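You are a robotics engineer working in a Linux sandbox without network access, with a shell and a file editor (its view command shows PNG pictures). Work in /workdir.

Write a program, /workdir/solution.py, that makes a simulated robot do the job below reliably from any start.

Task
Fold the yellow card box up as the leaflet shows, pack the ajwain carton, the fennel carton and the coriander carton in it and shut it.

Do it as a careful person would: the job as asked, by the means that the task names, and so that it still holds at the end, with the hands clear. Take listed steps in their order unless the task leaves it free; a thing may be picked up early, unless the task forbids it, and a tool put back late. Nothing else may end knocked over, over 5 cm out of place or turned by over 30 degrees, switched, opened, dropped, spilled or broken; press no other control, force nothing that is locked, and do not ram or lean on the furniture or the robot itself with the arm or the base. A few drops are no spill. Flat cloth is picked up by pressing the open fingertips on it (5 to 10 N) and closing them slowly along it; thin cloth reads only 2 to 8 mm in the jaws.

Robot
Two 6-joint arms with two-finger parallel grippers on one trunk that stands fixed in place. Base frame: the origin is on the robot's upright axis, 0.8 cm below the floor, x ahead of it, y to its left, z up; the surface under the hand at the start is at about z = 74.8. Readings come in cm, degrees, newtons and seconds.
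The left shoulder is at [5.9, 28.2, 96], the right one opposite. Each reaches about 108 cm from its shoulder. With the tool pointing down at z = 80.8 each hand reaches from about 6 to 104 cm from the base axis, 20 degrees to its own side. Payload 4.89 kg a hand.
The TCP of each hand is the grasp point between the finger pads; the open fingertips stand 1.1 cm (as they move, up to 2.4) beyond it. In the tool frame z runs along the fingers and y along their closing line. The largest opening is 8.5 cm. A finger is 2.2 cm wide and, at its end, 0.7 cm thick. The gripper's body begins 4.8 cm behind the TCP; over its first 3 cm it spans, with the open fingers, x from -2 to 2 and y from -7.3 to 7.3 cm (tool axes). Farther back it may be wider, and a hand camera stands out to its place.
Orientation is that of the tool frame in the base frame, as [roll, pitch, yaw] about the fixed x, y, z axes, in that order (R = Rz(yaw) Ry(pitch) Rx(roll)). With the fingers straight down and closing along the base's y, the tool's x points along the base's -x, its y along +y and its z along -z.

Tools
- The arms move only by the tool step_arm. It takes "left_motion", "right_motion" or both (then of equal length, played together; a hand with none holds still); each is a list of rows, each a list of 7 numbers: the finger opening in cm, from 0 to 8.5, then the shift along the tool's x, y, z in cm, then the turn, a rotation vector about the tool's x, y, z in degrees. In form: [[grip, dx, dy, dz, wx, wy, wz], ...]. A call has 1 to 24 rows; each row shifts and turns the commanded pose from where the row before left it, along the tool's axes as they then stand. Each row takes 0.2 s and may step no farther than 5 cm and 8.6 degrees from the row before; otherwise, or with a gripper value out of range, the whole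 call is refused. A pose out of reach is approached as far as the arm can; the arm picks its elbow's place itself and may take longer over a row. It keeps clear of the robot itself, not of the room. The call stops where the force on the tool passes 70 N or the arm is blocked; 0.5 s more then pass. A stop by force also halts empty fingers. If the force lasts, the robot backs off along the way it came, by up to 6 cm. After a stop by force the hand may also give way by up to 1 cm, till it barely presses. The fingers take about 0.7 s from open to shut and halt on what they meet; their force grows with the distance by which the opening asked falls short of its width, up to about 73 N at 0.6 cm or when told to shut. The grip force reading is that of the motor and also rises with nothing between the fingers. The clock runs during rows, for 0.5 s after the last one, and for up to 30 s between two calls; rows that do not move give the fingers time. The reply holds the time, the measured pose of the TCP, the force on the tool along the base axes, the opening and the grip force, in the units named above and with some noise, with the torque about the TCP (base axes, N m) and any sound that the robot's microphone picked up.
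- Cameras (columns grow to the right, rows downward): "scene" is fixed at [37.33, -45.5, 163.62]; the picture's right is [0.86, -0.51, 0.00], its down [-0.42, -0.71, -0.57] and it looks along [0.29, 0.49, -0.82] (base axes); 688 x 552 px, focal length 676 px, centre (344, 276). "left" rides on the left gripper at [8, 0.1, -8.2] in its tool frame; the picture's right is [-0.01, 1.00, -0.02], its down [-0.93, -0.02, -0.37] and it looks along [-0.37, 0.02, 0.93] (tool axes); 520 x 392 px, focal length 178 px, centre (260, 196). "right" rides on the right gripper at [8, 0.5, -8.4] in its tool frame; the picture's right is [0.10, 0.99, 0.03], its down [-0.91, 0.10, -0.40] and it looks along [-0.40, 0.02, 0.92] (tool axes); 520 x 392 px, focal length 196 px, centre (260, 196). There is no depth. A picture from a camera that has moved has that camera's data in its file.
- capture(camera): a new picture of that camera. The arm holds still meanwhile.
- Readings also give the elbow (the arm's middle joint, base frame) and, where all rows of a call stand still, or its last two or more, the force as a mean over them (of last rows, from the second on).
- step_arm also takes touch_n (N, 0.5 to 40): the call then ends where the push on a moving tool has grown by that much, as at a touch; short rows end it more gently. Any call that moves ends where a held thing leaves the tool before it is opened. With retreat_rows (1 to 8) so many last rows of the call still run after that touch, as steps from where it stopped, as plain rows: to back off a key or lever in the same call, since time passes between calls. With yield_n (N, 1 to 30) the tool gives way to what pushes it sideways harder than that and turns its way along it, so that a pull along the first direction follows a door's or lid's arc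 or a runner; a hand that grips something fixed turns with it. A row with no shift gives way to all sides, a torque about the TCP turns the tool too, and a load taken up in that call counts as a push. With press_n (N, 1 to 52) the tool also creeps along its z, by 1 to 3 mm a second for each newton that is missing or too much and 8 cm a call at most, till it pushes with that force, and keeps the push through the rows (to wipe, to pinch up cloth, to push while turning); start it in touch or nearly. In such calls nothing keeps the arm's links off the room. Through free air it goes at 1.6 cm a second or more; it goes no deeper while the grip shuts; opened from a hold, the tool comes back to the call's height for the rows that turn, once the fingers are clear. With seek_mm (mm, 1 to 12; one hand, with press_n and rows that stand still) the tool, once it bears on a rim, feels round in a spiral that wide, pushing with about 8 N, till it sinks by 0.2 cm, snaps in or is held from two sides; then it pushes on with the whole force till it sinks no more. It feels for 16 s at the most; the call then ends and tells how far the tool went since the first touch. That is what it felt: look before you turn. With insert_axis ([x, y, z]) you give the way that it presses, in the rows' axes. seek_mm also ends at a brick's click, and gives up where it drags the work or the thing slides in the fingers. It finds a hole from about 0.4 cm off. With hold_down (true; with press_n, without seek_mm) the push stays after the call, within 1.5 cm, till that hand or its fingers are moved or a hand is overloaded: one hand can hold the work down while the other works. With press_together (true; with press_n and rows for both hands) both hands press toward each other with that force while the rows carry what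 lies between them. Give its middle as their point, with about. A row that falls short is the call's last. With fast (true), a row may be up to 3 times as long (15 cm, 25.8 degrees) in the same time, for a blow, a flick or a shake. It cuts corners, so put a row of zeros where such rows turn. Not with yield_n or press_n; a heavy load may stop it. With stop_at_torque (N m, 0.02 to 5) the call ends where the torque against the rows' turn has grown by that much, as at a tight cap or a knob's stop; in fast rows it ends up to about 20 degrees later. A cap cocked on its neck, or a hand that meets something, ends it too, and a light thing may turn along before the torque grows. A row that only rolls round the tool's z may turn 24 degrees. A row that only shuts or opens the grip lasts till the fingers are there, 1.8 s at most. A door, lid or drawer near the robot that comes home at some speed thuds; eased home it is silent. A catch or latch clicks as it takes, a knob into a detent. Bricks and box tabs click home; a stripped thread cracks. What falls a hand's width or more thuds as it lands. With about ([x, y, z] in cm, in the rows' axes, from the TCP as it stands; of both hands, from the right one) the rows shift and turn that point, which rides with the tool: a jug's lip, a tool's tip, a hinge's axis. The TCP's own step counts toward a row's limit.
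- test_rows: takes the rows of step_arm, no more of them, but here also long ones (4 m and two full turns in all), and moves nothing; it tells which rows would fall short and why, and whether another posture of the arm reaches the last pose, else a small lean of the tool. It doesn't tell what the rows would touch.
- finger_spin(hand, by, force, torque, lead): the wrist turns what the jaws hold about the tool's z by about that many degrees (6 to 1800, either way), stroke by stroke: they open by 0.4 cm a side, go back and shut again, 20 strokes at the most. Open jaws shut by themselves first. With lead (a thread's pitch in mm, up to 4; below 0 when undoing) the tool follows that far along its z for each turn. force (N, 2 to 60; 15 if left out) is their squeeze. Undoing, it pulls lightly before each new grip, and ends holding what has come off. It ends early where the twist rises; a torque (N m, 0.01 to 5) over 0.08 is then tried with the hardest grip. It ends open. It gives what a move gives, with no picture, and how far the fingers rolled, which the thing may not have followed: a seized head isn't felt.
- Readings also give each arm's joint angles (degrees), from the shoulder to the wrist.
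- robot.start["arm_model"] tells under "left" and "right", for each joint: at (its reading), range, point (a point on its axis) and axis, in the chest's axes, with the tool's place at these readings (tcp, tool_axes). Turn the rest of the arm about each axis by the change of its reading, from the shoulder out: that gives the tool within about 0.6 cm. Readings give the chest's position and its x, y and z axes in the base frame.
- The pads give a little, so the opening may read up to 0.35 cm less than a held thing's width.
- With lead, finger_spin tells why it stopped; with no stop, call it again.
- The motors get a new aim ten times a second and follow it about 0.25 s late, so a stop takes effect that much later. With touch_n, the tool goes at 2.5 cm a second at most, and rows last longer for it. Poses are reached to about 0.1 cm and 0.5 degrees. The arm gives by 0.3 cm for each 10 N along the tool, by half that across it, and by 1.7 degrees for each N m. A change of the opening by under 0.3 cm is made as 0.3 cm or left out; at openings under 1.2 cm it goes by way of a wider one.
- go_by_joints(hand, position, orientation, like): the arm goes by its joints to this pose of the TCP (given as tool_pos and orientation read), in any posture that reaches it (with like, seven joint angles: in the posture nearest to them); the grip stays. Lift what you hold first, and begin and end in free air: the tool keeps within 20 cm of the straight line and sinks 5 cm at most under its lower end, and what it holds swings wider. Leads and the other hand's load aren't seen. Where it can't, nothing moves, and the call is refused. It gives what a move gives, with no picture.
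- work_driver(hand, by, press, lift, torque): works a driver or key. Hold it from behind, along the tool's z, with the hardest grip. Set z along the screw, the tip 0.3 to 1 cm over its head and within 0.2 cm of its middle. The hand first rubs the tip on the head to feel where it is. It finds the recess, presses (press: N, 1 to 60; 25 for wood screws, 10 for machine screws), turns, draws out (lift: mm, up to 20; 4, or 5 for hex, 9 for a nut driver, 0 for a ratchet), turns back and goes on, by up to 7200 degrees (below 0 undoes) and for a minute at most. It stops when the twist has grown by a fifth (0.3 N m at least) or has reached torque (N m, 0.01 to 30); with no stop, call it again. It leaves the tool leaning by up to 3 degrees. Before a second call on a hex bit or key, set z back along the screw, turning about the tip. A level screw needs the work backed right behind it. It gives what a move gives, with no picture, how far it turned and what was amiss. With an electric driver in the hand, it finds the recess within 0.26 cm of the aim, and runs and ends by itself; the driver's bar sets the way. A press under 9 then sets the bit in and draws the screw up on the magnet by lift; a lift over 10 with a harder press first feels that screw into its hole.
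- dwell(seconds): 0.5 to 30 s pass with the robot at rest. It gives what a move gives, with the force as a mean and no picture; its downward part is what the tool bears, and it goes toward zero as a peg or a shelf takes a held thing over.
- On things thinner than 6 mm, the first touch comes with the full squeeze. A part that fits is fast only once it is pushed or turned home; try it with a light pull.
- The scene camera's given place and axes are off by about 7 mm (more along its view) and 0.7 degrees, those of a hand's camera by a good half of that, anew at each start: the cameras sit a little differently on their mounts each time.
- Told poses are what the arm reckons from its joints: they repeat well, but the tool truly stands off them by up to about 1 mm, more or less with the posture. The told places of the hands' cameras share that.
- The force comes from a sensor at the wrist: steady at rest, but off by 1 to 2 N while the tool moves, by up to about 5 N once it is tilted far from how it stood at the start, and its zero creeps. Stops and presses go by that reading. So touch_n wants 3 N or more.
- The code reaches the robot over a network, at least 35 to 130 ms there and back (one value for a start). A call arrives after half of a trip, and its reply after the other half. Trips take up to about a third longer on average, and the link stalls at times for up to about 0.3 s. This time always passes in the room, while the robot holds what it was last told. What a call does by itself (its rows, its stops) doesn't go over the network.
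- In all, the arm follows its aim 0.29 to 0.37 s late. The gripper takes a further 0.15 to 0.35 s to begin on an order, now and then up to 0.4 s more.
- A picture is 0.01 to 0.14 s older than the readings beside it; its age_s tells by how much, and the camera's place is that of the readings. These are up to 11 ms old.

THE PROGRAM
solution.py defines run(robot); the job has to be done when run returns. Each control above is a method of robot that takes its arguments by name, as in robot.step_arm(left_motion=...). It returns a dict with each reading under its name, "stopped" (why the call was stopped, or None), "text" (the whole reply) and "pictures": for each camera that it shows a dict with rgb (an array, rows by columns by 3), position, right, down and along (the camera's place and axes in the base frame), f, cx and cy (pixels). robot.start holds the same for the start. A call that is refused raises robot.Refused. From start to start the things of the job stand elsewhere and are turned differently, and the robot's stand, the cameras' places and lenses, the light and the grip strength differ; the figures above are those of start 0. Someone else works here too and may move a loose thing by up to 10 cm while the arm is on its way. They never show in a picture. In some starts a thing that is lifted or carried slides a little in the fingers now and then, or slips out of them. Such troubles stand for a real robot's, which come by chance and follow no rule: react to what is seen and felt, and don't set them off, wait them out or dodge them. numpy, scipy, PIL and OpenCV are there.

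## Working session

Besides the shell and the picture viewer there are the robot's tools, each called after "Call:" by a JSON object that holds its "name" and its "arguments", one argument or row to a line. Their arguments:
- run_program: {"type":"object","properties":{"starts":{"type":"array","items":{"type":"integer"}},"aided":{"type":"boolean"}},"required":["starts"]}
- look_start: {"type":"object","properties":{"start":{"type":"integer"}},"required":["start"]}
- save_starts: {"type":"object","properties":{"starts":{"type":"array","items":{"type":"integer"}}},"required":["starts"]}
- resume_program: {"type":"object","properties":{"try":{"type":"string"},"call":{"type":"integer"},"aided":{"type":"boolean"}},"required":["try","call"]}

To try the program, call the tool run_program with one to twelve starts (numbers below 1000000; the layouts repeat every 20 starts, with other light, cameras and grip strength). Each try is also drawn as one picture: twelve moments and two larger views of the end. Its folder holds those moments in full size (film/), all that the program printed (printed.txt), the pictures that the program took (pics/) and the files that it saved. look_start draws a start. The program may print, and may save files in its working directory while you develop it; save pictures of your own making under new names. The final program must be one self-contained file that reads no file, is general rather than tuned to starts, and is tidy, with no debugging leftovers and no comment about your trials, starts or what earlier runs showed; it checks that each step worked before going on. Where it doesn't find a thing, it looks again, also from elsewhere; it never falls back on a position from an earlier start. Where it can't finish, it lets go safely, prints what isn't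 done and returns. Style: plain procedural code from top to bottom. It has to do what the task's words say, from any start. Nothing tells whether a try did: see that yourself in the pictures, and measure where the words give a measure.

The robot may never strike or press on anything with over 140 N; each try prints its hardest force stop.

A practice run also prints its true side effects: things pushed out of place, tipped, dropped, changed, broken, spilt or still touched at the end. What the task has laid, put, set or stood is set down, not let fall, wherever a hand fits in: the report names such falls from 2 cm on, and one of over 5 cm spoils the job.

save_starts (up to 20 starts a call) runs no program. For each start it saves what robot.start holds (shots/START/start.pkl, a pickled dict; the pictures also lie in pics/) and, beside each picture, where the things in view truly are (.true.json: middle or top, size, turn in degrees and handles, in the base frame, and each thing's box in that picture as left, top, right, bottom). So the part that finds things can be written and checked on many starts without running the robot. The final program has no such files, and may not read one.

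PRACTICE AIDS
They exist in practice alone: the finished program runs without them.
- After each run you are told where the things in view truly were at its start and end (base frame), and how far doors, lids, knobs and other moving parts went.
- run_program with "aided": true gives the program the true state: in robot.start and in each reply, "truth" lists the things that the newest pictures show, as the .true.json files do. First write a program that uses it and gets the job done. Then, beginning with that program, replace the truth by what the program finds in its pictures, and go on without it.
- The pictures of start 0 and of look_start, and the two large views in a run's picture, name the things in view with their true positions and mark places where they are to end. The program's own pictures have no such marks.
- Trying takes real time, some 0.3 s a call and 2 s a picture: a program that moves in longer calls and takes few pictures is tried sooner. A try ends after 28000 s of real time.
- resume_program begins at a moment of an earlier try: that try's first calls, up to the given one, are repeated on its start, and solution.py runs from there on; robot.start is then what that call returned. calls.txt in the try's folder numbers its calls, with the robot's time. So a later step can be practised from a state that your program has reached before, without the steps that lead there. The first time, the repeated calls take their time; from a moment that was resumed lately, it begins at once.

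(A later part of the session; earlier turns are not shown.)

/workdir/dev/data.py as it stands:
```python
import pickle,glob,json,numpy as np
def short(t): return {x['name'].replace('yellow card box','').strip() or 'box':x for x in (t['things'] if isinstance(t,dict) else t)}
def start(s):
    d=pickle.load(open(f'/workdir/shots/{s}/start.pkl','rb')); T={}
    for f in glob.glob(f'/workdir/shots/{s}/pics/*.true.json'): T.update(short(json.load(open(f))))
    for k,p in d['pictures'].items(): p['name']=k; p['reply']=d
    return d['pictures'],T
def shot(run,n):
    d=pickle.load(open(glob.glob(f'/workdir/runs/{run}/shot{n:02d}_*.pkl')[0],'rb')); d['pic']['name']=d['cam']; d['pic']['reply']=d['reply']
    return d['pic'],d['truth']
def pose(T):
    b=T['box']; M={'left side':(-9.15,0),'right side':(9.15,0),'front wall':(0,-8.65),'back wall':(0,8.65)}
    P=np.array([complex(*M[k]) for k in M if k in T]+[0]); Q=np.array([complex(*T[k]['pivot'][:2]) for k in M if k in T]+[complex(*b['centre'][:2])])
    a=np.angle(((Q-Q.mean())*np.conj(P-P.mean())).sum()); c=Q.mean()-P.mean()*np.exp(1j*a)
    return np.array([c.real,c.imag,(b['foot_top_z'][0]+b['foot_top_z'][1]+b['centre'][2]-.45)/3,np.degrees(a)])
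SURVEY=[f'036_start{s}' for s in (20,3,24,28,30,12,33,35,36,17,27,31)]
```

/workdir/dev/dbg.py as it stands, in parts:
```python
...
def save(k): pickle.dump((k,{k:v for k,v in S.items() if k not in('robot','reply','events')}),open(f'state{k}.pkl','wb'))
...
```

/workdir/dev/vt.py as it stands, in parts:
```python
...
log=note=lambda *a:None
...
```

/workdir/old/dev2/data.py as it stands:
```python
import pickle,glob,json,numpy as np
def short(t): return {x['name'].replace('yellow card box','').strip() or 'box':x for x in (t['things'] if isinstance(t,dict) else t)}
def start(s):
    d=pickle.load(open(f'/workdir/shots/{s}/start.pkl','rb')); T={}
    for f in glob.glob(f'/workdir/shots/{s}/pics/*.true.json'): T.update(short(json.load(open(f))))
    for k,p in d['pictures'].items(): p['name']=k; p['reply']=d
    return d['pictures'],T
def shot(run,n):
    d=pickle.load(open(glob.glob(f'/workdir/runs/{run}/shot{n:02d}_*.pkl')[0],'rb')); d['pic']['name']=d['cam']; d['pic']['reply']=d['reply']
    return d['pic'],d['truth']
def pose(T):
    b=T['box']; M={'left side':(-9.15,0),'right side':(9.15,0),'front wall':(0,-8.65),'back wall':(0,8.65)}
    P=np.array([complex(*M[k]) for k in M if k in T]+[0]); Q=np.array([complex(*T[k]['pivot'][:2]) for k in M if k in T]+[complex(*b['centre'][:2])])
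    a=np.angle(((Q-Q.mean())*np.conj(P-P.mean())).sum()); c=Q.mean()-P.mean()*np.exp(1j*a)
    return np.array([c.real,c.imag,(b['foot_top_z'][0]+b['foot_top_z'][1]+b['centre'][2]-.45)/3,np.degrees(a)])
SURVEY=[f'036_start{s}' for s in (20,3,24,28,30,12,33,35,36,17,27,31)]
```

```bash
cd /workdir && cat dev/s.py | tail -n +331
```

```text
def lid_pose(wall, pitch, grip, along=16.3):
    lid = S["box"]["lid"]
    return world(pitched(on_lid(wall, lid, along), pitch)), S["axes"] @ aim(0, 0, 90 - wall - lid - pitch), grip


def ears_pose(y, z, pitch, lean=0):
    return tip_pose(pitched((0, y, z), pitch), (90, 0, -pitch - lean), 8.5)


def twist_pose(name, wall, lid, angle, grip, off=0):
    """The pose that holds a wing or the flap at that angle to the lid, or stands off from there."""
    along = slope(wall + lid)
    if name == "flap":
        out = slope(wall + lid + angle)
        p, back, camera_side = on_lid(wall, lid, 16.33) + 2.7 * out, vec(sind(10), 0, 0) + out * cosd(10), vec(-1, 0, 0)
    else:
        sign = 1 if name == "far wing" else -1
        out = vec(sign, 0, 0) * cosd(angle) + slope(wall + lid + 90) * sind(angle)
        p, back, camera_side = on_lid(wall, lid, 14) + (sign * 8.7, 0, 0) + 3.7 * out, along * cosd(28) + out * sind(28), -sign * out
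    y = np.cross(camera_side, back) / np.linalg.norm(np.cross(camera_side, back))
    return world(p + (off + 1.2) * back), S["axes"] @ np.column_stack([np.cross(back, y), y, -back]), grip


def tray_needs():
    twists = (("far wing", 0, 3.5), ("far wing", 25, 7), ("far wing", 153, 0),
              ("near wing", 0, 3.5), ("near wing", 153, 0), ("flap", 54, 8), ("flap", 108, 0))
    poses = [("left", twist_pose(name, 38, 0, angle, 6, off)) for name, angle, off in twists]
    poses += [("left", lid_pose(0, 22, 7, 24)), ("right", ears_pose(12, 8, 22)), ("right", over(3.5, 1, 13, 90))]
    return poses, [-11 - 9j, -11 + 12j, 13 + 28j]


def check_grip(hand, what, thickness=CARD):
    if not thickness * 0.7 - 0.1 < opening(hand) < thickness + 0.4:
        raise RuntimeError(f"the {what} is not between the fingers")


def move_tray():
    """Takes the tray by its front wall and slides it to where the lid can be reached from all sides."""
    look({"right": [over(3, -10, 15, 0)], "left": [over(3, 24, 23, -20)]})
    centre, turn = best_place(tray_needs(), -1)
    log("  tray room", np.round(room_here(tray_needs()), 1), np.round(room(tray_needs(), centre, turn), 1), centre, round(np.angle(turn, deg=True)))  # DEV
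    go({"right": [wall_pose(4, 8), wall_pose(4), wall_pose(0.5)]})
    rep("wall")  # DEV
    check_grip("right", "front wall", 1)
    set_box({**S["box"], "x": centre.real, "y": centre.imag, "yaw": np.angle(turn, deg=True)})
    go({"right": [wall_pose(0.5, 1.9), wall_pose(0.5)], "left": [lid_view()]}, 1.5)
    look({"left": [lid_view()]})


def fold_back_wall(name):
    """Tips the tray so that the left hand can take the lid, sweeps the back ears in, and raises the back wall by the lid."""
    move_tray()
    start = S["box"][name]
    go({"left": [tip_pose((0, 32, 22), (-20, 0, 40), 7), lid_pose(start, 22, 7, 24)]})
    go({"right": [wall_pose(0.5, pitch=pitch) for pitch in (5, 11, 17, 22)]})
    rep("pitched")  # DEV
    go({"left": [lid_pose(start, 22, 7), lid_pose(start, 22, 0)]})
    rep("lid", "left")  # DEV
    check_grip("left", "lid")
    go({"right": [wall_pose(4, pitch=22), wall_pose(4, 8, 22), ears_pose(12, 8, 22), ears_pose(12, 1 + 4.5 * sind(start), 22)]})
    go({"right": [ears_pose(7.6, 1, 22, 8)]})
    rep("swept")  # DEV
    go({"right": [ears_pose(7.6, 0.7, pitch, 8) for pitch in (17, 11, 5, 0)],
        "left": [lid_pose(start + 22 - pitch, pitch, 0) for pitch in (17, 11, 5, 0)]})
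    hold_down("right", 15)
    go({"left": [lid_pose(wall, 0, 0) for wall in np.linspace(start + 28, 62, 6)]})
    wait(2)
    rep("62", "left")  # DEV
    go({"left": [lid_pose(wall, 0, 0) for wall in (54, 46, 38, 30)]})
    lift("right", 7)
    take_hold("right", 0, 0, 25, 30)
    rep("hold")  # DEV
    go({"left": [lid_pose(wall, 0, 0) for wall in (38, 46, 54, 62, 70, 78, 85, 91)]})
    wait(5)
    rep("91", "left")  # DEV
    back = [lid_pose(wall, 0, 0) for wall in (83, 75, 67, 59, 52)] + [lid_pose(52, 0, 7), lid_pose(52, 0, 7, 24)]
    look({"left": back + [lid_view()]}, name, {name: 38, "lid": 1, "near back ear": 85, "far back ear": 85})


def lid_view():
    return tip_pose((0, 22, 23), (-90, 0, 10), 8.5)


def fold_back():
    insist("back wall", 25, fold_back_wall)


def twist_panel(name, most, settled):
    """Takes a wing or the flap between the fingers, twists it as far as the hand can and lets the crease settle there."""
    at = lambda *how: twist_pose(name, S["box"]["back wall"], S["box"]["lid"], *how)
    take_hold("right", 0, 0, 25, 30)
    start, clear = S["box"][name], 6 if name == "flap" else 3.5
    go({"left": [at(start + 25, 6, clear + 3.5), at(start, 6, clear), at(start, 6), at(start, 0)]})
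    rep("gripped", "left")  # DEV
    check_grip("left", name)
    S["box"].update({"back wall": 41, "lid": 0.5})
    if name == "flap":
        lift("right")
        go({"right": [tip_pose((0, -16, 14), (90, 0, -35), 5)]})
    go({"left": [at(a, 0) for a in np.linspace(start, most, 21)[1:]]})
    wait(0.5 if name == "flap" else 7)
    rep("twisted", "left")  # DEV
    back = [at(a, 0) for a in np.linspace(most - 6, settled, 9)] + [at(settled, 3.5), at(settled, 3.5, 8)]
    look({"left": back + [lid_view()]}, name, {"back wall": 37, "flap": -17, name: settled})


def fold_lid():
    fold_back()
    if room_here(tray_needs()) < 0:
        lift("right")
        move_tray()
        go({"right": [wall_pose(4), wall_pose(4, 9)]})
    insist("near wing", 80, twist_panel, 153, 89)
    insist("far wing", 80, twist_panel, 153, 89)
    insist("flap", 35, twist_panel, 108, 54)
    S["crease"] = None


def part_cartons(width):
    """Opens the fingers between two cartons in the box, while the other hand steadies the box by a wing."""
    between = lambda z, grip: tip_pose((0, 0.9, z), (90, 0, 0), grip)
    wing = lambda z, grip: tip_pose(on_lid(S["box"]["back wall"], S["box"]["lid"], 10, -2.4) + (-8.7, 0, z), (-90, 0, 10), grip)
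    go({"left": [wing(8, 4), wing(0, 4), wing(0, 0)], "right": [between(12, 0), between(3.5, 0)]})
    rep("wing", "left")  # DEV
    if not go({"right": [between(1.3, 0)]}, 0.5, touch_n=4):
        go({"right": [between(1.3, grip) for grip in (width / 2, width - 0.6, width + 0.55)]})
    go({"right": [shifted("right", (0, 0, 0), 3), between(10, 3)], "left": [wing(0, 3), wing(8, 3), lid_view()]})


def packed(name):
    spots = (carton_outline(S["cartons"][name]) - place(S["box"])) / turned(S["box"]["yaw"])
    return abs(spots.real).max() < 9.3 and abs(spots.imag).max() < 8.3


def pack_carton(name, across):
    """Sets a carton into the box, that far from its middle. It is carried low, and lifted only to pass the wall."""
    spot, spin = complex(*world((across, 0.9, 0))[:2]), S["box"]["yaw"] + 90
    for tries in range(10):
        if pick_carton(name, tries):
            hand, start = S["carrier"], (place(S["cartons"][name]) - place(S["box"])) / turned(spin)
            at = lambda before, height: carrying(name, spot - before * turned(spin), spin, height)
            if abs(start) < 19 or start.real > -14:
                go({hand: [shifted(hand, UP * 4.4), at(0, 7)]}, 2.5)
            else:
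                go({hand: [shifted(hand, UP * 1.7), at(17, 4.3), at(16, 7), at(0, 7)]}, 2.5)
            if set_down(name, spot, spin, CARD):
                return
    raise RuntimeError(f"the {name} carton could not be set down in its place")


def pack():
    """Sets the first two cartons side by side, parts them and sets the third between them."""
    for name, sign in zip(CARTONS, (1, -1, 0)):
        if packed(name):
            continue
        width = S["cartons"][name]["width"]
        if not sign:
            part_cartons(S["felt"].get(width > 3, width))
        pack_carton(name, sign * (width / 2 + 1.25))
        look({"left": [lid_view()], "right": [over(0, -2, 13, 90)]})
        if not packed(name):
            raise RuntimeError(f"the {name} carton is not in the box")


def shut_pose(wall, lid, along, gap=0.0):
    """Both fingertips on the lid's outer face, or that far off it."""
    lean = np.interp(wall + lid, [30, 60, 90, 130, 180], [66, 65, 50, 30, 20])
    p = on_lid(wall, lid, along, gap + 0.15)
    return corner_pose(p + (1.1, 0, 0), p + (7.7, 0, 0), slope(-90 - lean), -1)


def braced_pose(lid):
    """One fingertip on the lid, the other against the back wall."""
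    p = on_lid(90, lid, 6, 0.15) + (1.1, 0, 0)
    return corner_pose(p, vec(1.1, 8.8, p[2] - np.sqrt(6.6 ** 2 - (8.8 - p[1]) ** 2)), -UP, -1)


def crease_lid(wall, lid):
    """Swings the lid over, which creases it, till its wings are inside; then takes one finger round to the back wall."""

    def swung(angle, along):
        bent = max(np.interp(angle, [63, 74, 85, 98, 180], [0, 2, 5, 8, 90]), lid * 1.15)
        return shut_pose(angle - bent, bent, along)

    go({"left": [tip_pose((0, 34, 18), (-90, 0, 55), 4), shut_pose(wall, lid, 21, 2.5),
                 shut_pose(wall, lid, np.interp(wall + lid, [24, 34, 45, 70], [19, 14, 14, 8]), 2)]})
    go({"left": [swung(a, np.interp(a, [45, 74], [14, 8])) for a in np.linspace(wall + lid + 5, 120, 10)]})
    grab("scene"); rep("swing", "left", -1); rep("A")  # DEV
    if go({"left": [swung(a, 8 - (a - 120) / 12) for a in range(126, 145, 6)]}, touch_n=14):
        raise RuntimeError("a wing does not go in")
    rep("58", "left", -1); rep("B")  # DEV
    p = on_lid(90, 54, 6, 0.15) + (1.1, 0, 0)
    around = [corner_pose(p, p + 7.2 * (vec(cosd(a), 0, 0) + sind(a) * slope(-35)), slope(-117), -1) for a in range(15, 91, 15)]
    go({"left": around + [corner_pose(p, p + 7.2 * slope(-41), -UP, -1), braced_pose(54)]})


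def right_back_wall(wall):
    """Pushes the back wall upright under a lid that is creased already."""
    at = lambda angle, lean, off=0: tip_pose(on_lid(angle, 0, -0.8, 0.15) + (0, off, 0), (0, 0, lean), 6.6, 1)
    go({"left": [tip_pose((0, 30, 12), (0, 0, 55), 6.6), at(wall, 65, 8)]})
    if go({"left": [at(angle, 65) for angle in np.linspace(wall, 78, 4)] + [at(88, 58), braced_pose(54)]}, touch_n=20):
        raise RuntimeError("a wing does not go in")


def swing_lid():
    """Holds the box by its near side while the other hand brings the lid half down."""
    side = lambda grip, off=0: tip_pose(vec(-9.15, -3.8, 3.8) + off * slope(125), (90, 0, -50), grip)
    go({"right": [side(3, 7), side(3), side(0)], "left": [tip_pose((0, 32, 27), (-45, 0, 20), 4)]})
    grab("right"); rep("hold", "right")  # DEV
    check_grip("right", "side")
    if S["box"]["lid"] < 20:
        crease_lid(S["box"]["back wall"], S["box"]["lid"])
    else:
        right_back_wall(S["box"]["back wall"])
    grab("scene"); rep("braced", "left", 1)  # DEV
    go({"right": [side(2), side(2, 3), tip_pose((-9.15, -14, 7.5), (90, 0, -50), 2)]})
    go({"right": [tip_pose((0, -17, 11), (0, 0, -50), 0)], "left": [braced_pose(lid) for lid in (58, 62, 67)]})


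def renew_flap_crease():
    """Bends the flap of the half shut lid back by its edge, as a fingertip would slide off the face of one that stands too flat."""

    def at(flap):
        lean = max(flap - 54, 0) / 2.5
        edge = on_lid(90, 67, 16.33) + 3.9 * slope(157 + flap)
        return tip_pose(edge + 1.5 * slope(lean - 90) - 1.1 * slope(lean), (0, 0, -lean), 0)

    way = [tip_pose((0, -14, 9), (0, 0, 0), 0)] + [at(flap) for flap in range(40, 113, 12)]
    go({"right": way})
    rep("renewed", "left", -1)  # DEV
    go({"right": way[-2::-1]})
    S["box"]["flap"] = 54


def tuck_flap():
    """Pushes the flap back over the front wall while the lid comes down, and presses the lid home."""

    def on_flap(lid, flap, down=2.6):
        return tip_pose(on_lid(90, lid, 16.33) + down * slope(90 + lid + flap) - (0, 0.05, 0.54), (0, 0, -50), 0)

    def squeeze():
        wait(0.5)
        return (force("left") - force("right")) @ S["axes"][:, 1]

    if S["box"]["flap"] < 48 or S["box"]["lid"] > 20:
        renew_flap_crease()
    clear = S["box"]["flap"] - 35
    go({"right": [on_flap(67, clear, 7), on_flap(67, clear, 5)]})
    free = squeeze()
    grab("right"); D["ang"] = {}; rep("67", "left", -1)  # DEV
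    go({"right": [on_flap(67, flap) for flap in np.linspace(clear, 106, 9)]})
    D["ang"] = {}; rep("pushed", "left", -1); log("  flap force", round(squeeze() - free, 1))  # DEV
    if squeeze() < free + 3:
        raise RuntimeError("the finger has missed the flap")
    for lid, down in ((72, 2.6), (76, 2.2), (80, 1.6)):
        go({"right": [on_flap(lid, 106, down)], "left": [braced_pose(lid + 2)]})
    D["ang"] = {}; rep(lid, "left", -1)  # DEV
    go({"right": [shifted("right", (0, -7, 4))]})
    rep("off", "left", -1)  # DEV
    go({"left": [braced_pose(lid) for lid in (85, 88, 91)]}, touch_n=20)
    rep("90", "left", -1)  # DEV


def shut_lid():
    """Swings the lid down, tucks the flap in behind the front wall and sees whether it stays there."""
    S["crease"] = "lid"
    look({"right": [over(0, -10, 15, 0)], "left": [lid_view()]})
    if S["box"]["lid"] < 72:
        swing_lid()
        tuck_flap()
        wait(6)
        go({"left": [shifted("left", by) for by in ((0, 0.2, 0.5), (0, 1, 2), (0, 3, 8))] + [lid_view()]})
    else:
        go({"right": [over(0, -5, 11, 90)]})
        go({"right": [over(0, -5, 4.8, 90)]}, touch_n=20)
        lift("right")
    wait(5)
    look({"left": [lid_view()], "right": [over(0, -14, 14, 90)]}, "lid", {"back wall": 88, "lid": 92, "flap": 87})
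    if S["box"]["back wall"] + S["box"]["lid"] < 175:
        S["box"]["flap"] = 50
        raise RuntimeError("the lid does not stay shut")


def let_go():
    """Sets down a carton that is still held, opens the hands and draws them back, the higher one first."""
    for hand in sorted(HANDS, key=lambda h: -tip_now(h)[2]):
        try:
            resync(hand)
            if S["carrier"] == hand:
                S["carrier"] = None
                move({hand: [shifted(hand, UP * (0.9 - tip_now(hand)[2]))]}, 0.5, touch_n=4)
            if tip_now(hand)[2] < 22:
                p, axes, grip = shifted(hand, (0, 0, 0), min(opening(hand) + 1.5, 8.5))
                back = p - axes[:, 2] * (8 + 12 * np.hypot(*axes[:2, 2]))
                move({hand: [(p, axes, grip), (back, axes, grip), (back + 6 * UP, axes, grip)]})
            move({hand: [lookout(hand)]})
        except (RuntimeError, S["robot"].Refused) as trouble:
            print(f"The {hand} hand can't draw back: {trouble}.")


def review(angle):
    """Finds the box anew, with the cameras turned by that angle, and sees how the crease in work has come to stand."""
    if S["crease"] != "lid":
        seek_box()
    if S["crease"]:
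        look({"right": [over(0, -12, 17, angle)], "left": [tip_pose((0, 22, 23), (angle - 90, 0, 10), 8.5)]}, S["crease"])
        if S["box"]["front wall"] < 9 and room_here(blank_needs()) < 0:
            place_blank()


def attempt(words, job):
    """Does a part of the job; after a mishap it lets go, looks again and takes it up from there. Returns whether it got done."""
    for tries in range(4):
        try:
            if tries:
                review(35 * (tries - 1))
            job()
            return True
        except (RuntimeError, ValueError, S["robot"].Refused) as trouble:
            failed(trouble)  # DEV
            print(f"While trying to {words}: {trouble}.")
            let_go()
    return False


def run(robot):
    begin(robot)
    jobs = {"find the things": survey, "bring the blank within reach": lay_out, "fold the sides": fold_sides,
            "fold the ears": fold_ears, "fold the front wall": fold_front, "fold the back wall": fold_back,
            "fold the wings and the flap": fold_lid, "pack the cartons": pack, "shut the lid": shut_lid}
    for k, words in enumerate(jobs):
        if skip(k + 1, words): continue  # DEV
        if not attempt(words, jobs[words]):
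            print("Not done:", ", ".join(list(jobs)[k:]) + ".")
            log("FAIL")  # DEV
            return
    if finish(): return  # DEV
    let_go()
    print("The box is folded, packed and shut.")
```

```bash
cd /workdir && cat dev/dbg.py; echo ------; cat mk; echo ------; cat dev/t10.py; echo -----; cat probe.py; echo ----; cat ed.py; ls runs/075_start148 runs/075_start148/pics | head -30; head -c 1500 runs/075_start148/calls.txt; nproc
```

```text
import pickle,traceback,base64,time
np.set_printoptions(suppress=True,linewidth=200,precision=2)
D=dict(n=0,T={},last={},raw=[])
NAMES={'far side':'right side','near side':'left side','flap':'lid flap','far wing':'right lid wing','near wing':'left lid wing'}
def tname(k): return NAMES.get(k,k.replace('far','right').replace('near','left'))
def ab(k): return {'far wing':'fW','near wing':'nW'}.get(k,''.join(w[0] for w in k.split()))
def log(*a):
    with open('log.txt','a') as f: print(*a,file=f)
def truth(r):
    t=r.get('truth') or []
    if isinstance(t,dict): t=t['things']
    D['last']={x['name'].replace('yellow card box','').strip() or 'box':x for x in t}; D['T'].update(D['last'])
def tpose():
    T=D['last']; M={'left side':(-9.15,0),'right side':(9.15,0),'front wall':(0,-8.65),'back wall':(0,8.65)}
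    if 'box' not in T: return None
    b=T['box']
    if sum(k in T for k in M)<2: return vec(*b['centre'][:2],b['centre'][2]-.15,b['yaw'])
    P=np.array([complex(*M[k]) for k in M if k in T]+[0]); Q=np.array([complex(*T[k]['pivot'][:2]) for k in M if k in T]+[complex(*b['centre'][:2])])
    a=np.angle(((Q-Q.mean())*np.conj(P-P.mean())).sum()); c=Q.mean()-P.mean()*np.exp(1j*a)
    return vec(c.real,c.imag,(sum(b['foot_top_z'])+b['centre'][2]-.45)/3,np.degrees(a))
def off():
    p=tpose()
    if p is None: return ''
    e=local(p[:3]); return f"| {e[0]:.1f} {e[1]:.1f} {(p[3]-S['box']['yaw']+180)%360-180:.1f}"+(f" TILT{D['last']['box']['tilt']}" if D['last']['box']['tilt'] else '')
def ang():
    T=D['last']; new={k:T[tname(k)]['now'] for k in CREASES if tname(k) in T}; old=D.setdefault('ang',{})
    s=' '.join(f"{ab(k)}={v:.0f}" for k,v in new.items() if abs(v-old.get(k,0))>2); old.update({k:v for k,v in new.items() if abs(v-old.get(k,0))>2}); return s
def rep(tag,h='right',finger=0):
    log(f"{S['reply']['time']:.0f}",tag,h[0],' '.join(f'{v:.2f}' for v in tip_now(h,finger)),f"g{S['reply'][h+'_opening']:.1f}",'F'+','.join(f'{v:.0f}' for v in S['axes'].T@force(h)),ang(),off())
def grab(c):
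    r=S['robot'].capture(camera=c); truth(r); return r['pictures'][c]
def sounds():
    truth(S['reply'])
    s=[l for l in S['reply']['text'].split('\n') if not l.startswith(('left_','right_','chest','time','stop','left joints','right joints'))]
    if s: log('TEXT',[l[:110] for l in s])
def note(shots,before,after,loose):
    D['n']+=1
    pickle.dump(dict(shots=[{k:(v.astype(np.float16) if k=='rgb' else v) for k,v in s.items() if k not in CHANNELS} for s in shots],before=before,after=dict(after),loose=loose,T=D['T'],pose=tpose(),S={k:v for k,v in S.items() if k not in('robot','reply','events')}),open(f"look{D['n']:03d}.pkl",'wb'))
    a=f"{S['reply']['time']:.0f} look{D['n']} {after['thing']} a{agreement(shots,after):.2f} at {after['x']:.1f},{after['y']:.1f},{after['yaw']:.0f}"
    if after['thing']=='box':
        p=tpose()
        if p is not None: a+=f" err {after['x']-p[0]:.1f} {after['y']-p[1]:.1f} {after['z']-p[2]:.1f} {(after['yaw']-p[3]+180)%360-180:.1f}"
        log(a,*[f"{ab(k)}{after[k]:.0f}/{D['T'].get(tname(k),{}).get('now',-1):.0f}" for k in loose if k in CREASES and loose[k]>4])
    else:
        u=D['T'].get(after['thing']+' carton')
        log(a,f"w{after['width']:.2f}",*([f"err {after['x']-u['centre'][0]:.1f} {after['y']-u['centre'][1]:.1f} {(after['yaw']-u['yaw']+90)%180-90:.0f} w{u['size'][1]} tilt{u['tilt']}"] if u else []))
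def scan(shots,expected):
    for k in expected:
        t=D['last'].get(tname(k))
        if t and abs(t['now']-S['box'][k])>10: log('  WRONG',k,round(S['box'][k]),t['now'])


def save(k): pickle.dump((k,{k:v for k,v in S.items() if k not in('robot','reply','events')}),open(f'state{k}.pkl','wb'))
def skip(k,name):
    if RESUME:
        first,st=pickle.loads(base64.b64decode(RESUME)); st.pop('pose')
        if k<first: return True
        if k==first: S.update(st)
    if k>LAST: return True
    log(f"== {k} {name} t={S['reply']['time']}"); save(k)
def failed(e):
    log('AGAIN',repr(e)[:200],[f'{f.name}:{f.lineno}' for f in traceback.extract_tb(e.__traceback__)][1:]); rep('end','left'); rep('end'); [grab(c) for c in ('left','right','scene')]
def finish():
    log(f"== done t={S['reply']['time']}"); save(LAST+1); grab('scene'); log(*[(k[:3],np.round(local(vec(*u['centre'])),1),u['tilt']) for k,u in D['T'].items() if 'carton' in k]); D['ang']={}; log(ang()); return LAST<9
------
#!/usr/bin/env python3
# mk [LAST stage] [run folder, stage to resume at]
import sys,base64,re,py_compile
a=sys.argv[1:]; s=''.join(open(f'/workdir/dev/{f}.py').read() for f in 'm v p s dbg'.split())
s+=f"LAST={a[0] if a else 99}\n"
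if len(a)>1:
    s+=f"RESUME={base64.b64encode(open(f'/workdir/runs/{a[1]}/state{a[2]}.pkl','rb').read())!r}\n"
    L=open(f'/workdir/runs/{a[1]}/log.txt').read(); t=float((re.search(rf'== {a[2]} .* t=(.*)',L) or re.search(r'== done t=(.*)',L)).group(1))
    print([l.strip() for l in open(f'/workdir/runs/{a[1]}/calls.txt') if abs(float(l.split()[1])-t)<.06])
else: s+="RESUME=None\n"
open('/workdir/solution.py','w').write(s); py_compile.compile('/workdir/solution.py',doraise=True)
------
import os; os.environ['OMP_NUM_THREADS']=os.environ['OPENBLAS_NUM_THREADS']='1'
exec(open('/workdir/dev/vt.py').read()); exec(open('/workdir/dev/s.py').read())
import warnings,copy; warnings.simplefilter('ignore')
from multiprocessing import Pool
L={}
for d in sorted(glob.glob('/workdir/runs/05[4-9]_*')+glob.glob('/workdir/runs/06[0-9]_*')):
    if os.path.exists(d+'/state2.pkl') and 'start31' not in d: L[int(d.split('start')[1])%20]=pickle.load(open(d+'/state2.pkl','rb'))[1]
def push_blank(hand,spots,inward):
    c,e=S['planned']; out.append(f"{hand[0]}{S['depth']}:{len(spots)}")
    a=np.angle(e/turned(S['box']['yaw']),deg=True); d=turned(-a*rng.uniform(0,.15)+rng.normal()*.7)
    c=spots[-1]+(c-spots[-1])*d+complex(*rng.normal(size=2))*(.1+.04*len(spots))
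    set_box({**S['box'],'x':c.real,'y':c.imag,'yaw':np.angle(e*d,deg=True)})
    worst[0]=min(worst[0],on_table(c+6.5j*e*d)); worst[1]=min(worst[1],carton_room(c,e*d)); worst[2]=min(worst[2],min(leaflet_gap(c+e*d*complex(side * x, y)) for side in (1, -1) for x, y in ((8.8, -19), (13.8, -14), (14, 12), (12.7, 28), (7, 33.7))))
def move_carton(name,spot,spin):
    out.append(f'P{name[0]}'); S['cartons'][name].update(x=spot.real,y=spot.imag,yaw=spin)
def seek_box(): pass
def one(job):
    global rng,out,worst
    s,seed,rand=job; rng=np.random.default_rng(seed*100+s); S.clear(); S.update(copy.deepcopy(L[s])); S['blocked']=[]
    if rand:
        m=place(S['box'])+7.3j*turned(S['box']['yaw'])
        for _ in range(5000):
            e=turned(rng.uniform(-180,180)); c=m+complex(*rng.uniform(-6,6,2))-7.3j*e
            if blank_room(c,e)>1.5 and min(on_table(c+e*complex(x,y)) for x in(-14,14) for y in(-19,33.7))>1: break
        else: return job,None
        set_box({**S['box'],'x':c.real,'y':c.imag,'yaw':np.angle(e,deg=True)})
    out=[]; worst=[99,99,99]; p0=P4(S['box']).round()[[0,1,3]]; ok=False
    for _ in range(2):
        try: place_blank(); ok=True; break
        except RuntimeError as e: pass
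    return job,(ok,p0,out,np.round(worst,1),P4(S['box']).round()[[0,1,3]])
if __name__=='__main__':
    print(sorted(L)); rand=int(sys.argv[1]); n=int(sys.argv[2]); ss=[int(a) for a in sys.argv[3:]] or sorted(L)
    R=[r for r in Pool(os.cpu_count()).map(one,[(s,k,rand) for s in ss for k in range(n)],1) if r[1]]
    for j,(ok,p0,out,w,p1) in R:
        if not ok or len(out)>15 or w[0]<3 or w[1]<-1 or w[2]<-1: print(j,ok,p0,len(out),' '.join(out[:12]),w,p1)
    print(len(R),sum(r[1][0] for r in R),np.mean([len(r[1][2]) for r in R]))
-----
import sys,base64,pickle
exec(open('/workdir/mk').read().split("s+=f\"LAST")[0].replace('a=sys.argv[1:];','').replace('\n s=','\ns='))
st=base64.b64encode(open('/workdir/runs/064_start104/state9.pkl','rb').read())
s+=f"LAST=99\nRESUME={st!r}\n"
s+='''
def run(robot):
    begin(robot); skip(9,'probe')
    for c in ('left','right','scene'): grab(c)
    p=tpose(); set_box({**S['box'],'x':p[0],'y':p[1],'yaw':p[3]}); log(p,S['box']['z'])
    rep('L','left',-1); rep('L','left',1); rep('R')
    log({k:(v.get('now'),np.round(local(vec(*v['centre'])),1)) for k,v in D['T'].items() if 'centre' in v and ('lid' in k or 'carton' in k)})
    log(aim_of(S['axes'].T@measured('left')[1]),aim_of(S['axes'].T@measured('right')[1]))
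'''+(open(sys.argv[1]).read() if len(sys.argv)>1 else '')
open('/workdir/solution.py','w').write(s); compile(s,'s','exec')
----
def sub(f,*pairs):
    p=f'/workdir/dev/{f}.py'; s=open(p).read()
    for a,b in zip(pairs[::2],pairs[1::2]):
        assert s.count(a)==1,(s.count(a),a)
        s=s.replace(a,b)
    open(p,'w').write(s)
def fn(f,name,text):
    import re
    p=f'/workdir/dev/{f}.py'; s=open(p).read(); m=re.search(rf'^def {name}\(.*?(?=^def |\Z)',s,re.S|re.M)
    open(p,'w').write(s[:m.start()]+(text.strip('\n')+('\n\n\n' if m.end()<len(s) else '\n') if text else '')+s[m.end():])
runs/075_start148:
calls.txt
film
film.png
pics
printed.txt
solution.py

runs/075_start148/pics:
000_left.json
000_left.png
000_right.json
000_right.png
000_scene.json
000_scene.png
003_left.json
003_left.png
004_right.json
004_right.png
008_left.json
008_left.png
009_right.json
009_right.png
016_left.json
016_left.png
017_right.json
017_right.png
021_left.json
021_left.png
022_right.json
1 1.7 s step_arm
2 2.8 s dwell
3 2.9 s capture
4 2.9 s capture
5 5.5 s step_arm
6 6.7 s dwell
7 6.8 s capture
8 6.8 s capture
9 10.6 s step_arm
10 14.2 s step_arm
11 17.3 s step_arm
12 19.4 s dwell
13 19.4 s capture
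14 19.5 s capture
15 23.0 s step_arm
16 24.0 s dwell
17 24.1 s capture
18 24.2 s capture
19 25.4 s step_arm
20 27.2 s step_arm
21 32.9 s step_arm
22 33.8 s step_arm
23 35.8 s step_arm
24 38.7 s step_arm
25 39.8 s dwell
26 39.8 s capture
27 39.9 s capture
28 44.3 s step_arm
29 45.4 s dwell
30 45.4 s capture
31 45.5 s capture
32 46.8 s step_arm
33 48.6 s step_arm
34 54.1 s step_arm
35 59.0 s step_arm
36 61.0 s step_arm
37 62.7 s step_arm
38 63.8 s dwell
39 63.8 s capture
40 63.9 s capture
41 67.8 s step_arm
42 68.9 s dwell
43 68.9 s capture
44 69.0 s capture
45 70.2 s step_arm
46 72.5 s step_arm
47 75.1 s step_arm
48 77.0 s step_arm
49 79.1 s step_arm
50 80.2 s dwell
51 80.4 s capture
52 80.4 s capture
53 84.5 s step_arm
54 85.5 s dwell
55 85.6 s capture
56 85.6 s capture
57 86.9 s step_arm
58 88.7 s step_arm
59 90.8 s step_arm
60 93.7 s step_arm
61 97.4 s step_arm
62 98.4 s dwell
63 98.5 s capture
64 98.5 s capture
65 101.7 s step_arm
66 102.8 s dwell
67 102.8 s capture
68 102.9 s capture
69 104.1 s step_arm
70 106.0 s step_arm
71 107.9 s step_arm
72 109.9 s step_arm
73 111.5 s step_arm
74 112.6 s dwell
75 112.7 s capture
76 112.7 s capture
77 116.9 s step_arm
78 118.0 s dwell
79 118.0 s capture
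80 118.1 s capture
81 119.3 s step_arm
82 121.2 s step_arm
83 125.3 s 2
```

```bash
cd /workdir && ./mk 2 && cat >> solution.py <<'EOF'
class Quit(Exception): pass
_plan=plan_push
def plan_push(*a):
    r=_plan(*a)
    if r is None:
        save(50); log('NOPLAN'); raise Quit()
    return r
_failed=failed
def failed(e):
    _failed(e); raise Quit()
_run=run
def run(robot):
    try: _run(robot)
    except Quit: pass
EOF
cat dev/vt.py; cat lg; cat sm
```

```text
import sys,time,pickle,glob; sys.path.insert(0,'/workdir/dev')
import data
log=note=lambda *a:None
for f in 'm v p'.split(): exec(compile(open(f'/workdir/dev/{f}.py').read(),f'/workdir/dev/{f}.py','exec'))
np.set_printoptions(suppress=True,linewidth=200,precision=2)
def reset(): S['mount']={k:0. for k in MOUNT}
reset()
FLAT=dict(thing='box',x=0,y=0,z=74.,yaw=0,**{k:0. for k in CREASES})
S['shoulder']={'left':vec(6,42,96),'right':vec(6,-42,96)}
def V(p): S['reply']=p['reply']; return view(p['name'],p)
P4=lambda s:vec(s['x'],s['y'],s['z'],s['yaw'])
def err(s,T): e=P4(s)-data.pose(T); e[3]=(e[3]+180)%360-180; return e
NAMES={'far side':'right side','near side':'left side','flap':'lid flap','far wing':'right lid wing','near wing':'left lid wing'}
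def tname(k): return NAMES.get(k,k.replace('far','right').replace('near','left'))
def draw(shot,states,k=2):
    im=cv2.resize(np.clip(shot['rgb'][:,:,::-1],0,255).astype(np.uint8),None,fx=k,fy=k,interpolation=cv2.INTER_CUBIC)
    for st in states:
        w,t,n,trust,off,face=find_edges(shot,st,3)
        for p,tr,o in zip(t-off[:,None]*n,trust,off): cv2.circle(im,tuple((((p+.5)*k-.5)*16).astype(int).tolist()),20,(0,255,0) if tr*(abs(o)<1.3)>.5 else (255,0,255),-1,cv2.LINE_AA,4)
    return im
def sheet(ims,k=2):
    while len(ims)%k: ims.append(ims[0]*0)
    cv2.imwrite('/workdir/v/a.png',np.vstack([np.hstack(ims[i:i+k]) for i in range(0,len(ims),k)]))
def load(run,n):
    d=pickle.load(open(glob.glob(f'/workdir/runs/{run}/look{int(n):03d}.pkl')[0],'rb')); S.update(d['S'])
    for s in d['shots']: s['rgb']=s['rgb'].astype(np.float32)
    if d['after']['thing']=='box' and d['pose'] is not None:
        d['true']={**d['after'],**dict(zip(('x','y','_','yaw'),d['pose'])),**{k:d['T'][tname(k)]['now'] for k in CREASES if tname(k) in d['T']}}
    return d
#!/bin/bash
date; d=$(ls -d /workdir/runs/* | tail -1); echo $d; grep -v "STOP.*changed by as much" $d/log.txt | cut -c1-220
#!/bin/bash
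# sm RUN : one-line summary per start
for d in $(ls -d /workdir/runs/$(printf %03d $1)_* | sort -V); do echo "${d##*_}: $(grep -E 'FAIL|CHEAT|SHORT|AGAIN|== done|STOP' $d/log.txt | grep -v 'held thing left' | grep -v ^SHORT | sed 's/approached as far as the arm can//' | cut -c1-260 | tr '\n' ';')"; done
```

Call:
{"name": "run_program", "arguments": {
  "starts": [148,149,151],
  "aided": true
}}

```text
start 148: the program ran to its end; ended at 213 s after 149 calls; force stops 0; side effects: none; picture: runs/076_start148/film.png
truly, at the start (base frame, cm): yellow card box middle [57.6, 18.3, 73.7], turned 58.0 degrees; ajwain carton middle [72.4, -4.1, 74.8], turned 128.0 degrees; yellow card box inside top [57.5, 18.4, 73.9], turned 58.0 degrees; fennel carton middle [55.9, -20.1, 74.8], turned -97.0 degrees; coriander carton middle [58.6, -6.3, 74.8], turned -120.0 degrees; yellow card box right side middle [63.7, 28.1, 73.7], turned to 0.0 degrees (shut 90.0, open 0.0); yellow card box right back ear middle [54.3, 33.9, 73.7], turned to 0.0 degrees (shut 90.0, open 0.0); yellow card box right front ear middle [73.3, 22.2, 73.7], turned to -0.0 degrees (shut 90.0, open 0.0); leaflet middle [93.5, 34.9, 86.8], turned -89.0 degrees; yellow card box right lid wing middle [44.5, 38.8, 73.7], turned to 0.0 degrees (shut 90.0, open 0.0); yellow card box back wall middle [48.2, 24.1, 73.7], turned to -0.0 degrees (shut 90.0, open 0.0); yellow card box front wall middle [67.1, 12.5, 73.7], turned to -0.0 degrees (shut 90.0, open 0.0); yellow card box wall top middle [69.4, 11.0, 73.7], turned to -0.0 degrees (shut 90.0, open 0.0); yellow card box left front ear middle [61.1, 2.6, 73.7], turned to -0.0 degrees (shut 90.0, open 0.0); yellow card box lid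 middle [39.2, 29.6, 73.7], turned to -0.0 degrees (shut 90.0, open 0.0); yellow card box inner wall middle [71.7, 9.6, 73.7], turned to -0.0 degrees (shut 90.0, open 0.0)
truly, at the end (base frame, cm): yellow card box middle [55.4, 23.8, 73.7], turned 11.0 degrees; ajwain carton middle [72.4, -4.1, 74.8], turned 128.0 degrees; yellow card box inside top [55.4, 24.0, 73.9], turned 11.0 degrees; fennel carton middle [55.9, -20.1, 74.8], turned -97.0 degrees; coriander carton middle [58.6, -6.3, 74.8], turned -120.0 degrees; yellow card box front wall middle [57.4, 12.9, 73.7], turned to -0.0 degrees (shut 90.0, open 0.0); yellow card box wall top middle [57.9, 10.2, 73.7], turned to 0.0 degrees (shut 90.0, open 0.0); yellow card box inner wall middle [58.4, 7.6, 73.7], turned to -0.0 degrees (shut 90.0, open 0.0); yellow card box lid middle [51.5, 45.1, 73.7], turned to 0.0 degrees (shut 90.0, open 0.0); yellow card box right front ear middle [68.8, 14.9, 73.7], turned to -0.0 degrees (shut 90.0, open 0.0); yellow card box left front ear middle [46.1, 10.7, 73.7], turned to 0.0 degrees (shut 90.0, open 0.0); yellow card box lid flap middle [49.6, 55.0, 73.7], turned to -0.0 degrees (shut 90.0, open 0.0); yellow card box left lid wing middle [41.0, 43.5, 73.7], turned to 0.0 degrees (shut 90.0, open 0.0); yellow card box right lid wing middle [61.8, 47.3, 73.7], turned to 0.0 degrees (shut 90.0, open 0.0); yellow card box back wall middle [53.4, 34.7, 73.7], turned to -0.0 degrees (shut 90.0, open 0.0); yellow card box right side middle [66.8, 25.9, 73.7], turned to -0.0 degrees (shut 90.0, open 0.0)
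truly, parts that move: yellow card box right side turns from 90 (shut) to 0 (open) degrees: 0 at the start, 0 to 0 on the way, -0 at the end; yellow card box right back ear turns from 90 (shut) to 0 (open) degrees: 0 at the start, 0 to 0 on the way, 0 at the end; yellow card box right front ear turns from 90 (shut) to 0 (open) degrees: -0 at the start, -0 to -0 on the way, -0 at the end; yellow card box right lid wing turns from 90 (shut) to 0 (open) degrees: 0 at the start, 0 to 0 on the way, 0 at the end; yellow card box back wall turns from 90 (shut) to 0 (open) degrees: -0 at the start, -0 to -0 on the way, -0 at the end; yellow card box front wall turns from 90 (shut) to 0 (open) degrees: -0 at the start, -0 to -0 on the way, -0 at the end; yellow card box wall top turns from 90 (shut) to 0 (open) degrees: -0 at the start, -0 to -0 on the way, 0 at the end; yellow card box left front ear turns from 90 (shut) to 0 (open) degrees: -0 at the start, -0 to -0 on the way, 0 at the end

start 149: the program ran to its end; ended at 21 s after 14 calls; force stops 0; side effects: none; picture: runs/076_start149/film.png
truly, at the start (base frame, cm): yellow card box middle [74.2, 10.8, 73.7], turned -10.0 degrees; ajwain carton middle [58.4, -15.4, 74.6], turned -170.0 degrees; yellow card box inside top [74.2, 11.0, 73.9], turned -10.0 degrees; fennel carton middle [83.8, -26.9, 74.6], turned -15.0 degrees; coriander carton middle [66.8, -30.4, 74.6], turned 61.0 degrees; yellow card box left side middle [62.8, 12.8, 73.7], turned to 0.0 degrees (shut 90.0, open 0.0); yellow card box left back ear middle [64.8, 23.7, 73.7], turned to 0.0 degrees (shut 90.0, open 0.0); yellow card box left front ear middle [60.9, 1.8, 73.7], turned to -0.0 degrees (shut 90.0, open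 0.0); yellow card box left lid wing middle [67.6, 34.3, 73.7], turned to 0.0 degrees (shut 90.0, open 0.0); yellow card box back wall middle [76.1, 21.7, 73.7], turned to -0.0 degrees (shut 90.0, open 0.0); yellow card box front wall middle [72.3, -0.1, 73.7], turned to -0.0 degrees (shut 90.0, open 0.0); yellow card box lid middle [78.0, 32.1, 73.7], turned to 0.0 degrees (shut 90.0, open 0.0); yellow card box wall top middle [71.8, -2.8, 73.7], turned to -0.0 degrees (shut 90.0, open 0.0); yellow card box inner wall middle [71.3, -5.4, 73.7], turned to 0.0 degrees (shut 90.0, open 0.0)
truly, at the end (base frame, cm): yellow card box middle [74.2, 10.8, 73.7], turned -10.0 degrees; ajwain carton middle [58.4, -15.4, 74.6], turned -170.0 degrees; yellow card box inside top [74.2, 11.0, 73.9], turned -10.0 degrees; fennel carton middle [83.8, -26.9, 74.6], turned -15.0 degrees; coriander carton middle [66.8, -30.4, 74.6], turned 61.0 degrees; yellow card box left lid wing middle [67.6, 34.3, 73.7], turned to 0.0 degrees (shut 90.0, open 0.0); yellow card box left back ear middle [64.8, 23.7, 73.7], turned to 0.0 degrees (shut 90.0, open 0.0); yellow card box lid middle [78.0, 32.1, 73.7], turned to -0.0 degrees (shut 90.0, open 0.0); yellow card box lid flap middle [79.8, 42.0, 73.7], turned to 0.0 degrees (shut 90.0, open 0.0); yellow card box back wall middle [76.1, 21.7, 73.7], turned to -0.0 degrees (shut 90.0, open 0.0); yellow card box left side middle [62.8, 12.8, 73.7], turned to -0.0 degrees (shut 90.0, open 0.0); yellow card box right lid wing middle [88.4, 30.6, 73.7], turned to 0.0 degrees (shut 90.0, open 0.0)
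truly, parts that move: yellow card box left side turns from 90 (shut) to 0 (open) degrees: 0 at the start, 0 to 0 on the way, -0 at the end; yellow card box left back ear turns from 90 (shut) to 0 (open) degrees: 0 at the start, 0 to 0 on the way, 0 at the end; yellow card box left front ear turns from 90 (shut) to 0 (open) degrees: -0 at the start, -0 to -0 on the way, -0 at the end; yellow card box left lid wing turns from 90 (shut) to 0 (open) degrees: 0 at the start, 0 to 0 on the way, 0 at the end; yellow card box back wall turns from 90 (shut) to 0 (open) degrees: -0 at the start, -0 to -0 on the way, -0 at the end; yellow card box front wall turns from 90 (shut) to 0 (open) degrees: -0 at the start, -0 to -0 on the way, -0 at the end; yellow card box lid turns from 90 (shut) to 0 (open) degrees: 0 at the start, 0 to 0 on the way, -0 at the end; yellow card box wall top turns from 90 (shut) to 0 (open) degrees: -0 at the start, -0 to -0 on the way, -0 at the end

start 151: the program ran to its end; ended at 156 s after 114 calls; force stops 0; side effects: none; picture: runs/076_start151/film.png
truly, at the start (base frame, cm): yellow card box middle [60.5, 13.1, 74.9], turned -177.0 degrees; ajwain carton middle [77.3, -26.3, 76.0], turned 26.0 degrees; yellow card box inside top [60.5, 12.9, 75.1], turned -177.0 degrees; fennel carton middle [56.8, -31.1, 76.0], turned -112.0 degrees; coriander carton middle [41.3, -34.1, 76.0], turned -66.0 degrees; yellow card box back wall middle [61.2, 2.0, 74.9], turned to -0.0 degrees (shut 90.0, open 0.0); yellow card box left side middle [72.0, 13.8, 74.9], turned to 0.0 degrees (shut 90.0, open 0.0); yellow card box right side middle [48.9, 12.4, 74.9], turned to 0.0 degrees (shut 90.0, open 0.0); yellow card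 box front wall middle [59.8, 24.1, 74.9], turned to -0.0 degrees (shut 90.0, open 0.0); yellow card box left back ear middle [72.7, 2.8, 74.9], turned to 0.0 degrees (shut 90.0, open 0.0); yellow card box right back ear middle [49.6, 1.4, 74.9], turned to 0.0 degrees (shut 90.0, open 0.0); yellow card box wall top middle [59.7, 26.8, 74.9], turned to -0.0 degrees (shut 90.0, open 0.0); yellow card box left front ear middle [71.3, 25.0, 74.9], turned to -0.0 degrees (shut 90.0, open 0.0); yellow card box right front ear middle [48.3, 23.6, 74.9], turned to -0.0 degrees (shut 90.0, open 0.0); yellow card box inner wall middle [59.5, 29.5, 74.9], turned to 0.0 degrees (shut 90.0, open 0.0); yellow card box lid middle [61.8, -8.5, 74.9], turned to 0.0 degrees (shut 90.0, open 0.0)
truly, at the end (base frame, cm): yellow card box middle [55.9, 20.9, 74.9], turned -2.0 degrees; ajwain carton middle [77.3, -26.3, 76.0], turned 26.0 degrees; yellow card box inside top [55.9, 21.1, 75.1], turned -2.0 degrees; fennel carton middle [56.8, -31.1, 76.0], turned -112.0 degrees; coriander carton middle [41.3, -34.1, 76.0], turned -66.0 degrees; yellow card box front wall middle [55.6, 9.8, 75.0], turned to 0.1 degrees (shut 90.0, open 0.0); yellow card box wall top middle [55.6, 7.1, 75.0], turned to -0.1 degrees (shut 90.0, open 0.0); yellow card box inner wall middle [55.5, 4.4, 75.0], turned to -0.1 degrees (shut 90.0, open 0.0); yellow card box lid middle [56.5, 42.5, 74.9], turned to 0.2 degrees (shut 90.0, open 0.0); yellow card box right front ear middle [67.2, 9.3, 74.9], turned to 0.1 degrees (shut 90.0, open 0.0); yellow card box left front ear middle [44.1, 10.0, 74.9], turned to 0.0 degrees (shut 90.0, open 0.0); yellow card box lid flap middle [56.8, 52.6, 74.9], turned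 to 0.0 degrees (shut 90.0, open 0.0); yellow card box left lid wing middle [46.0, 43.1, 74.9], turned to 0.0 degrees (shut 90.0, open 0.0); yellow card box right lid wing middle [67.1, 42.5, 74.9], turned to -0.0 degrees (shut 90.0, open 0.0); yellow card box back wall middle [56.3, 32.0, 74.9], turned to -0.2 degrees (shut 90.0, open 0.0); yellow card box right side middle [67.5, 20.6, 74.9], turned to 0.0 degrees (shut 90.0, open 0.0)
truly, parts that move: yellow card box back wall turns from 90 (shut) to 0 (open) degrees: -0 at the start, -0.2 to -0 on the way, -0.2 at the end; yellow card box left side turns from 90 (shut) to 0 (open) degrees: 0 at the start, -0.3 to 0 on the way, -0.3 at the end; yellow card box right side turns from 90 (shut) to 0 (open) degrees: 0 at the start, 0 to 0 on the way, 0 at the end; yellow card box front wall turns from 90 (shut) to 0 (open) degrees: -0 at the start, -0.1 to 0.2 on the way, 0.1 at the end; yellow card box left back ear turns from 90 (shut) to 0 (open) degrees: 0 at the start, 0 to 0.1 on the way, 0.1 at the end; yellow card box right back ear turns from 90 (shut) to 0 (open) degrees: 0 at the start, 0 to 0 on the way, 0 at the end; yellow card box wall top turns from 90 (shut) to 0 (open) degrees: -0 at the start, -0.1 to -0 on the way, -0.1 at the end; yellow card box left front ear turns from 90 (shut) to 0 (open) degrees: -0 at the start, -0.7 to -0 on the way, 0 at the end
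```

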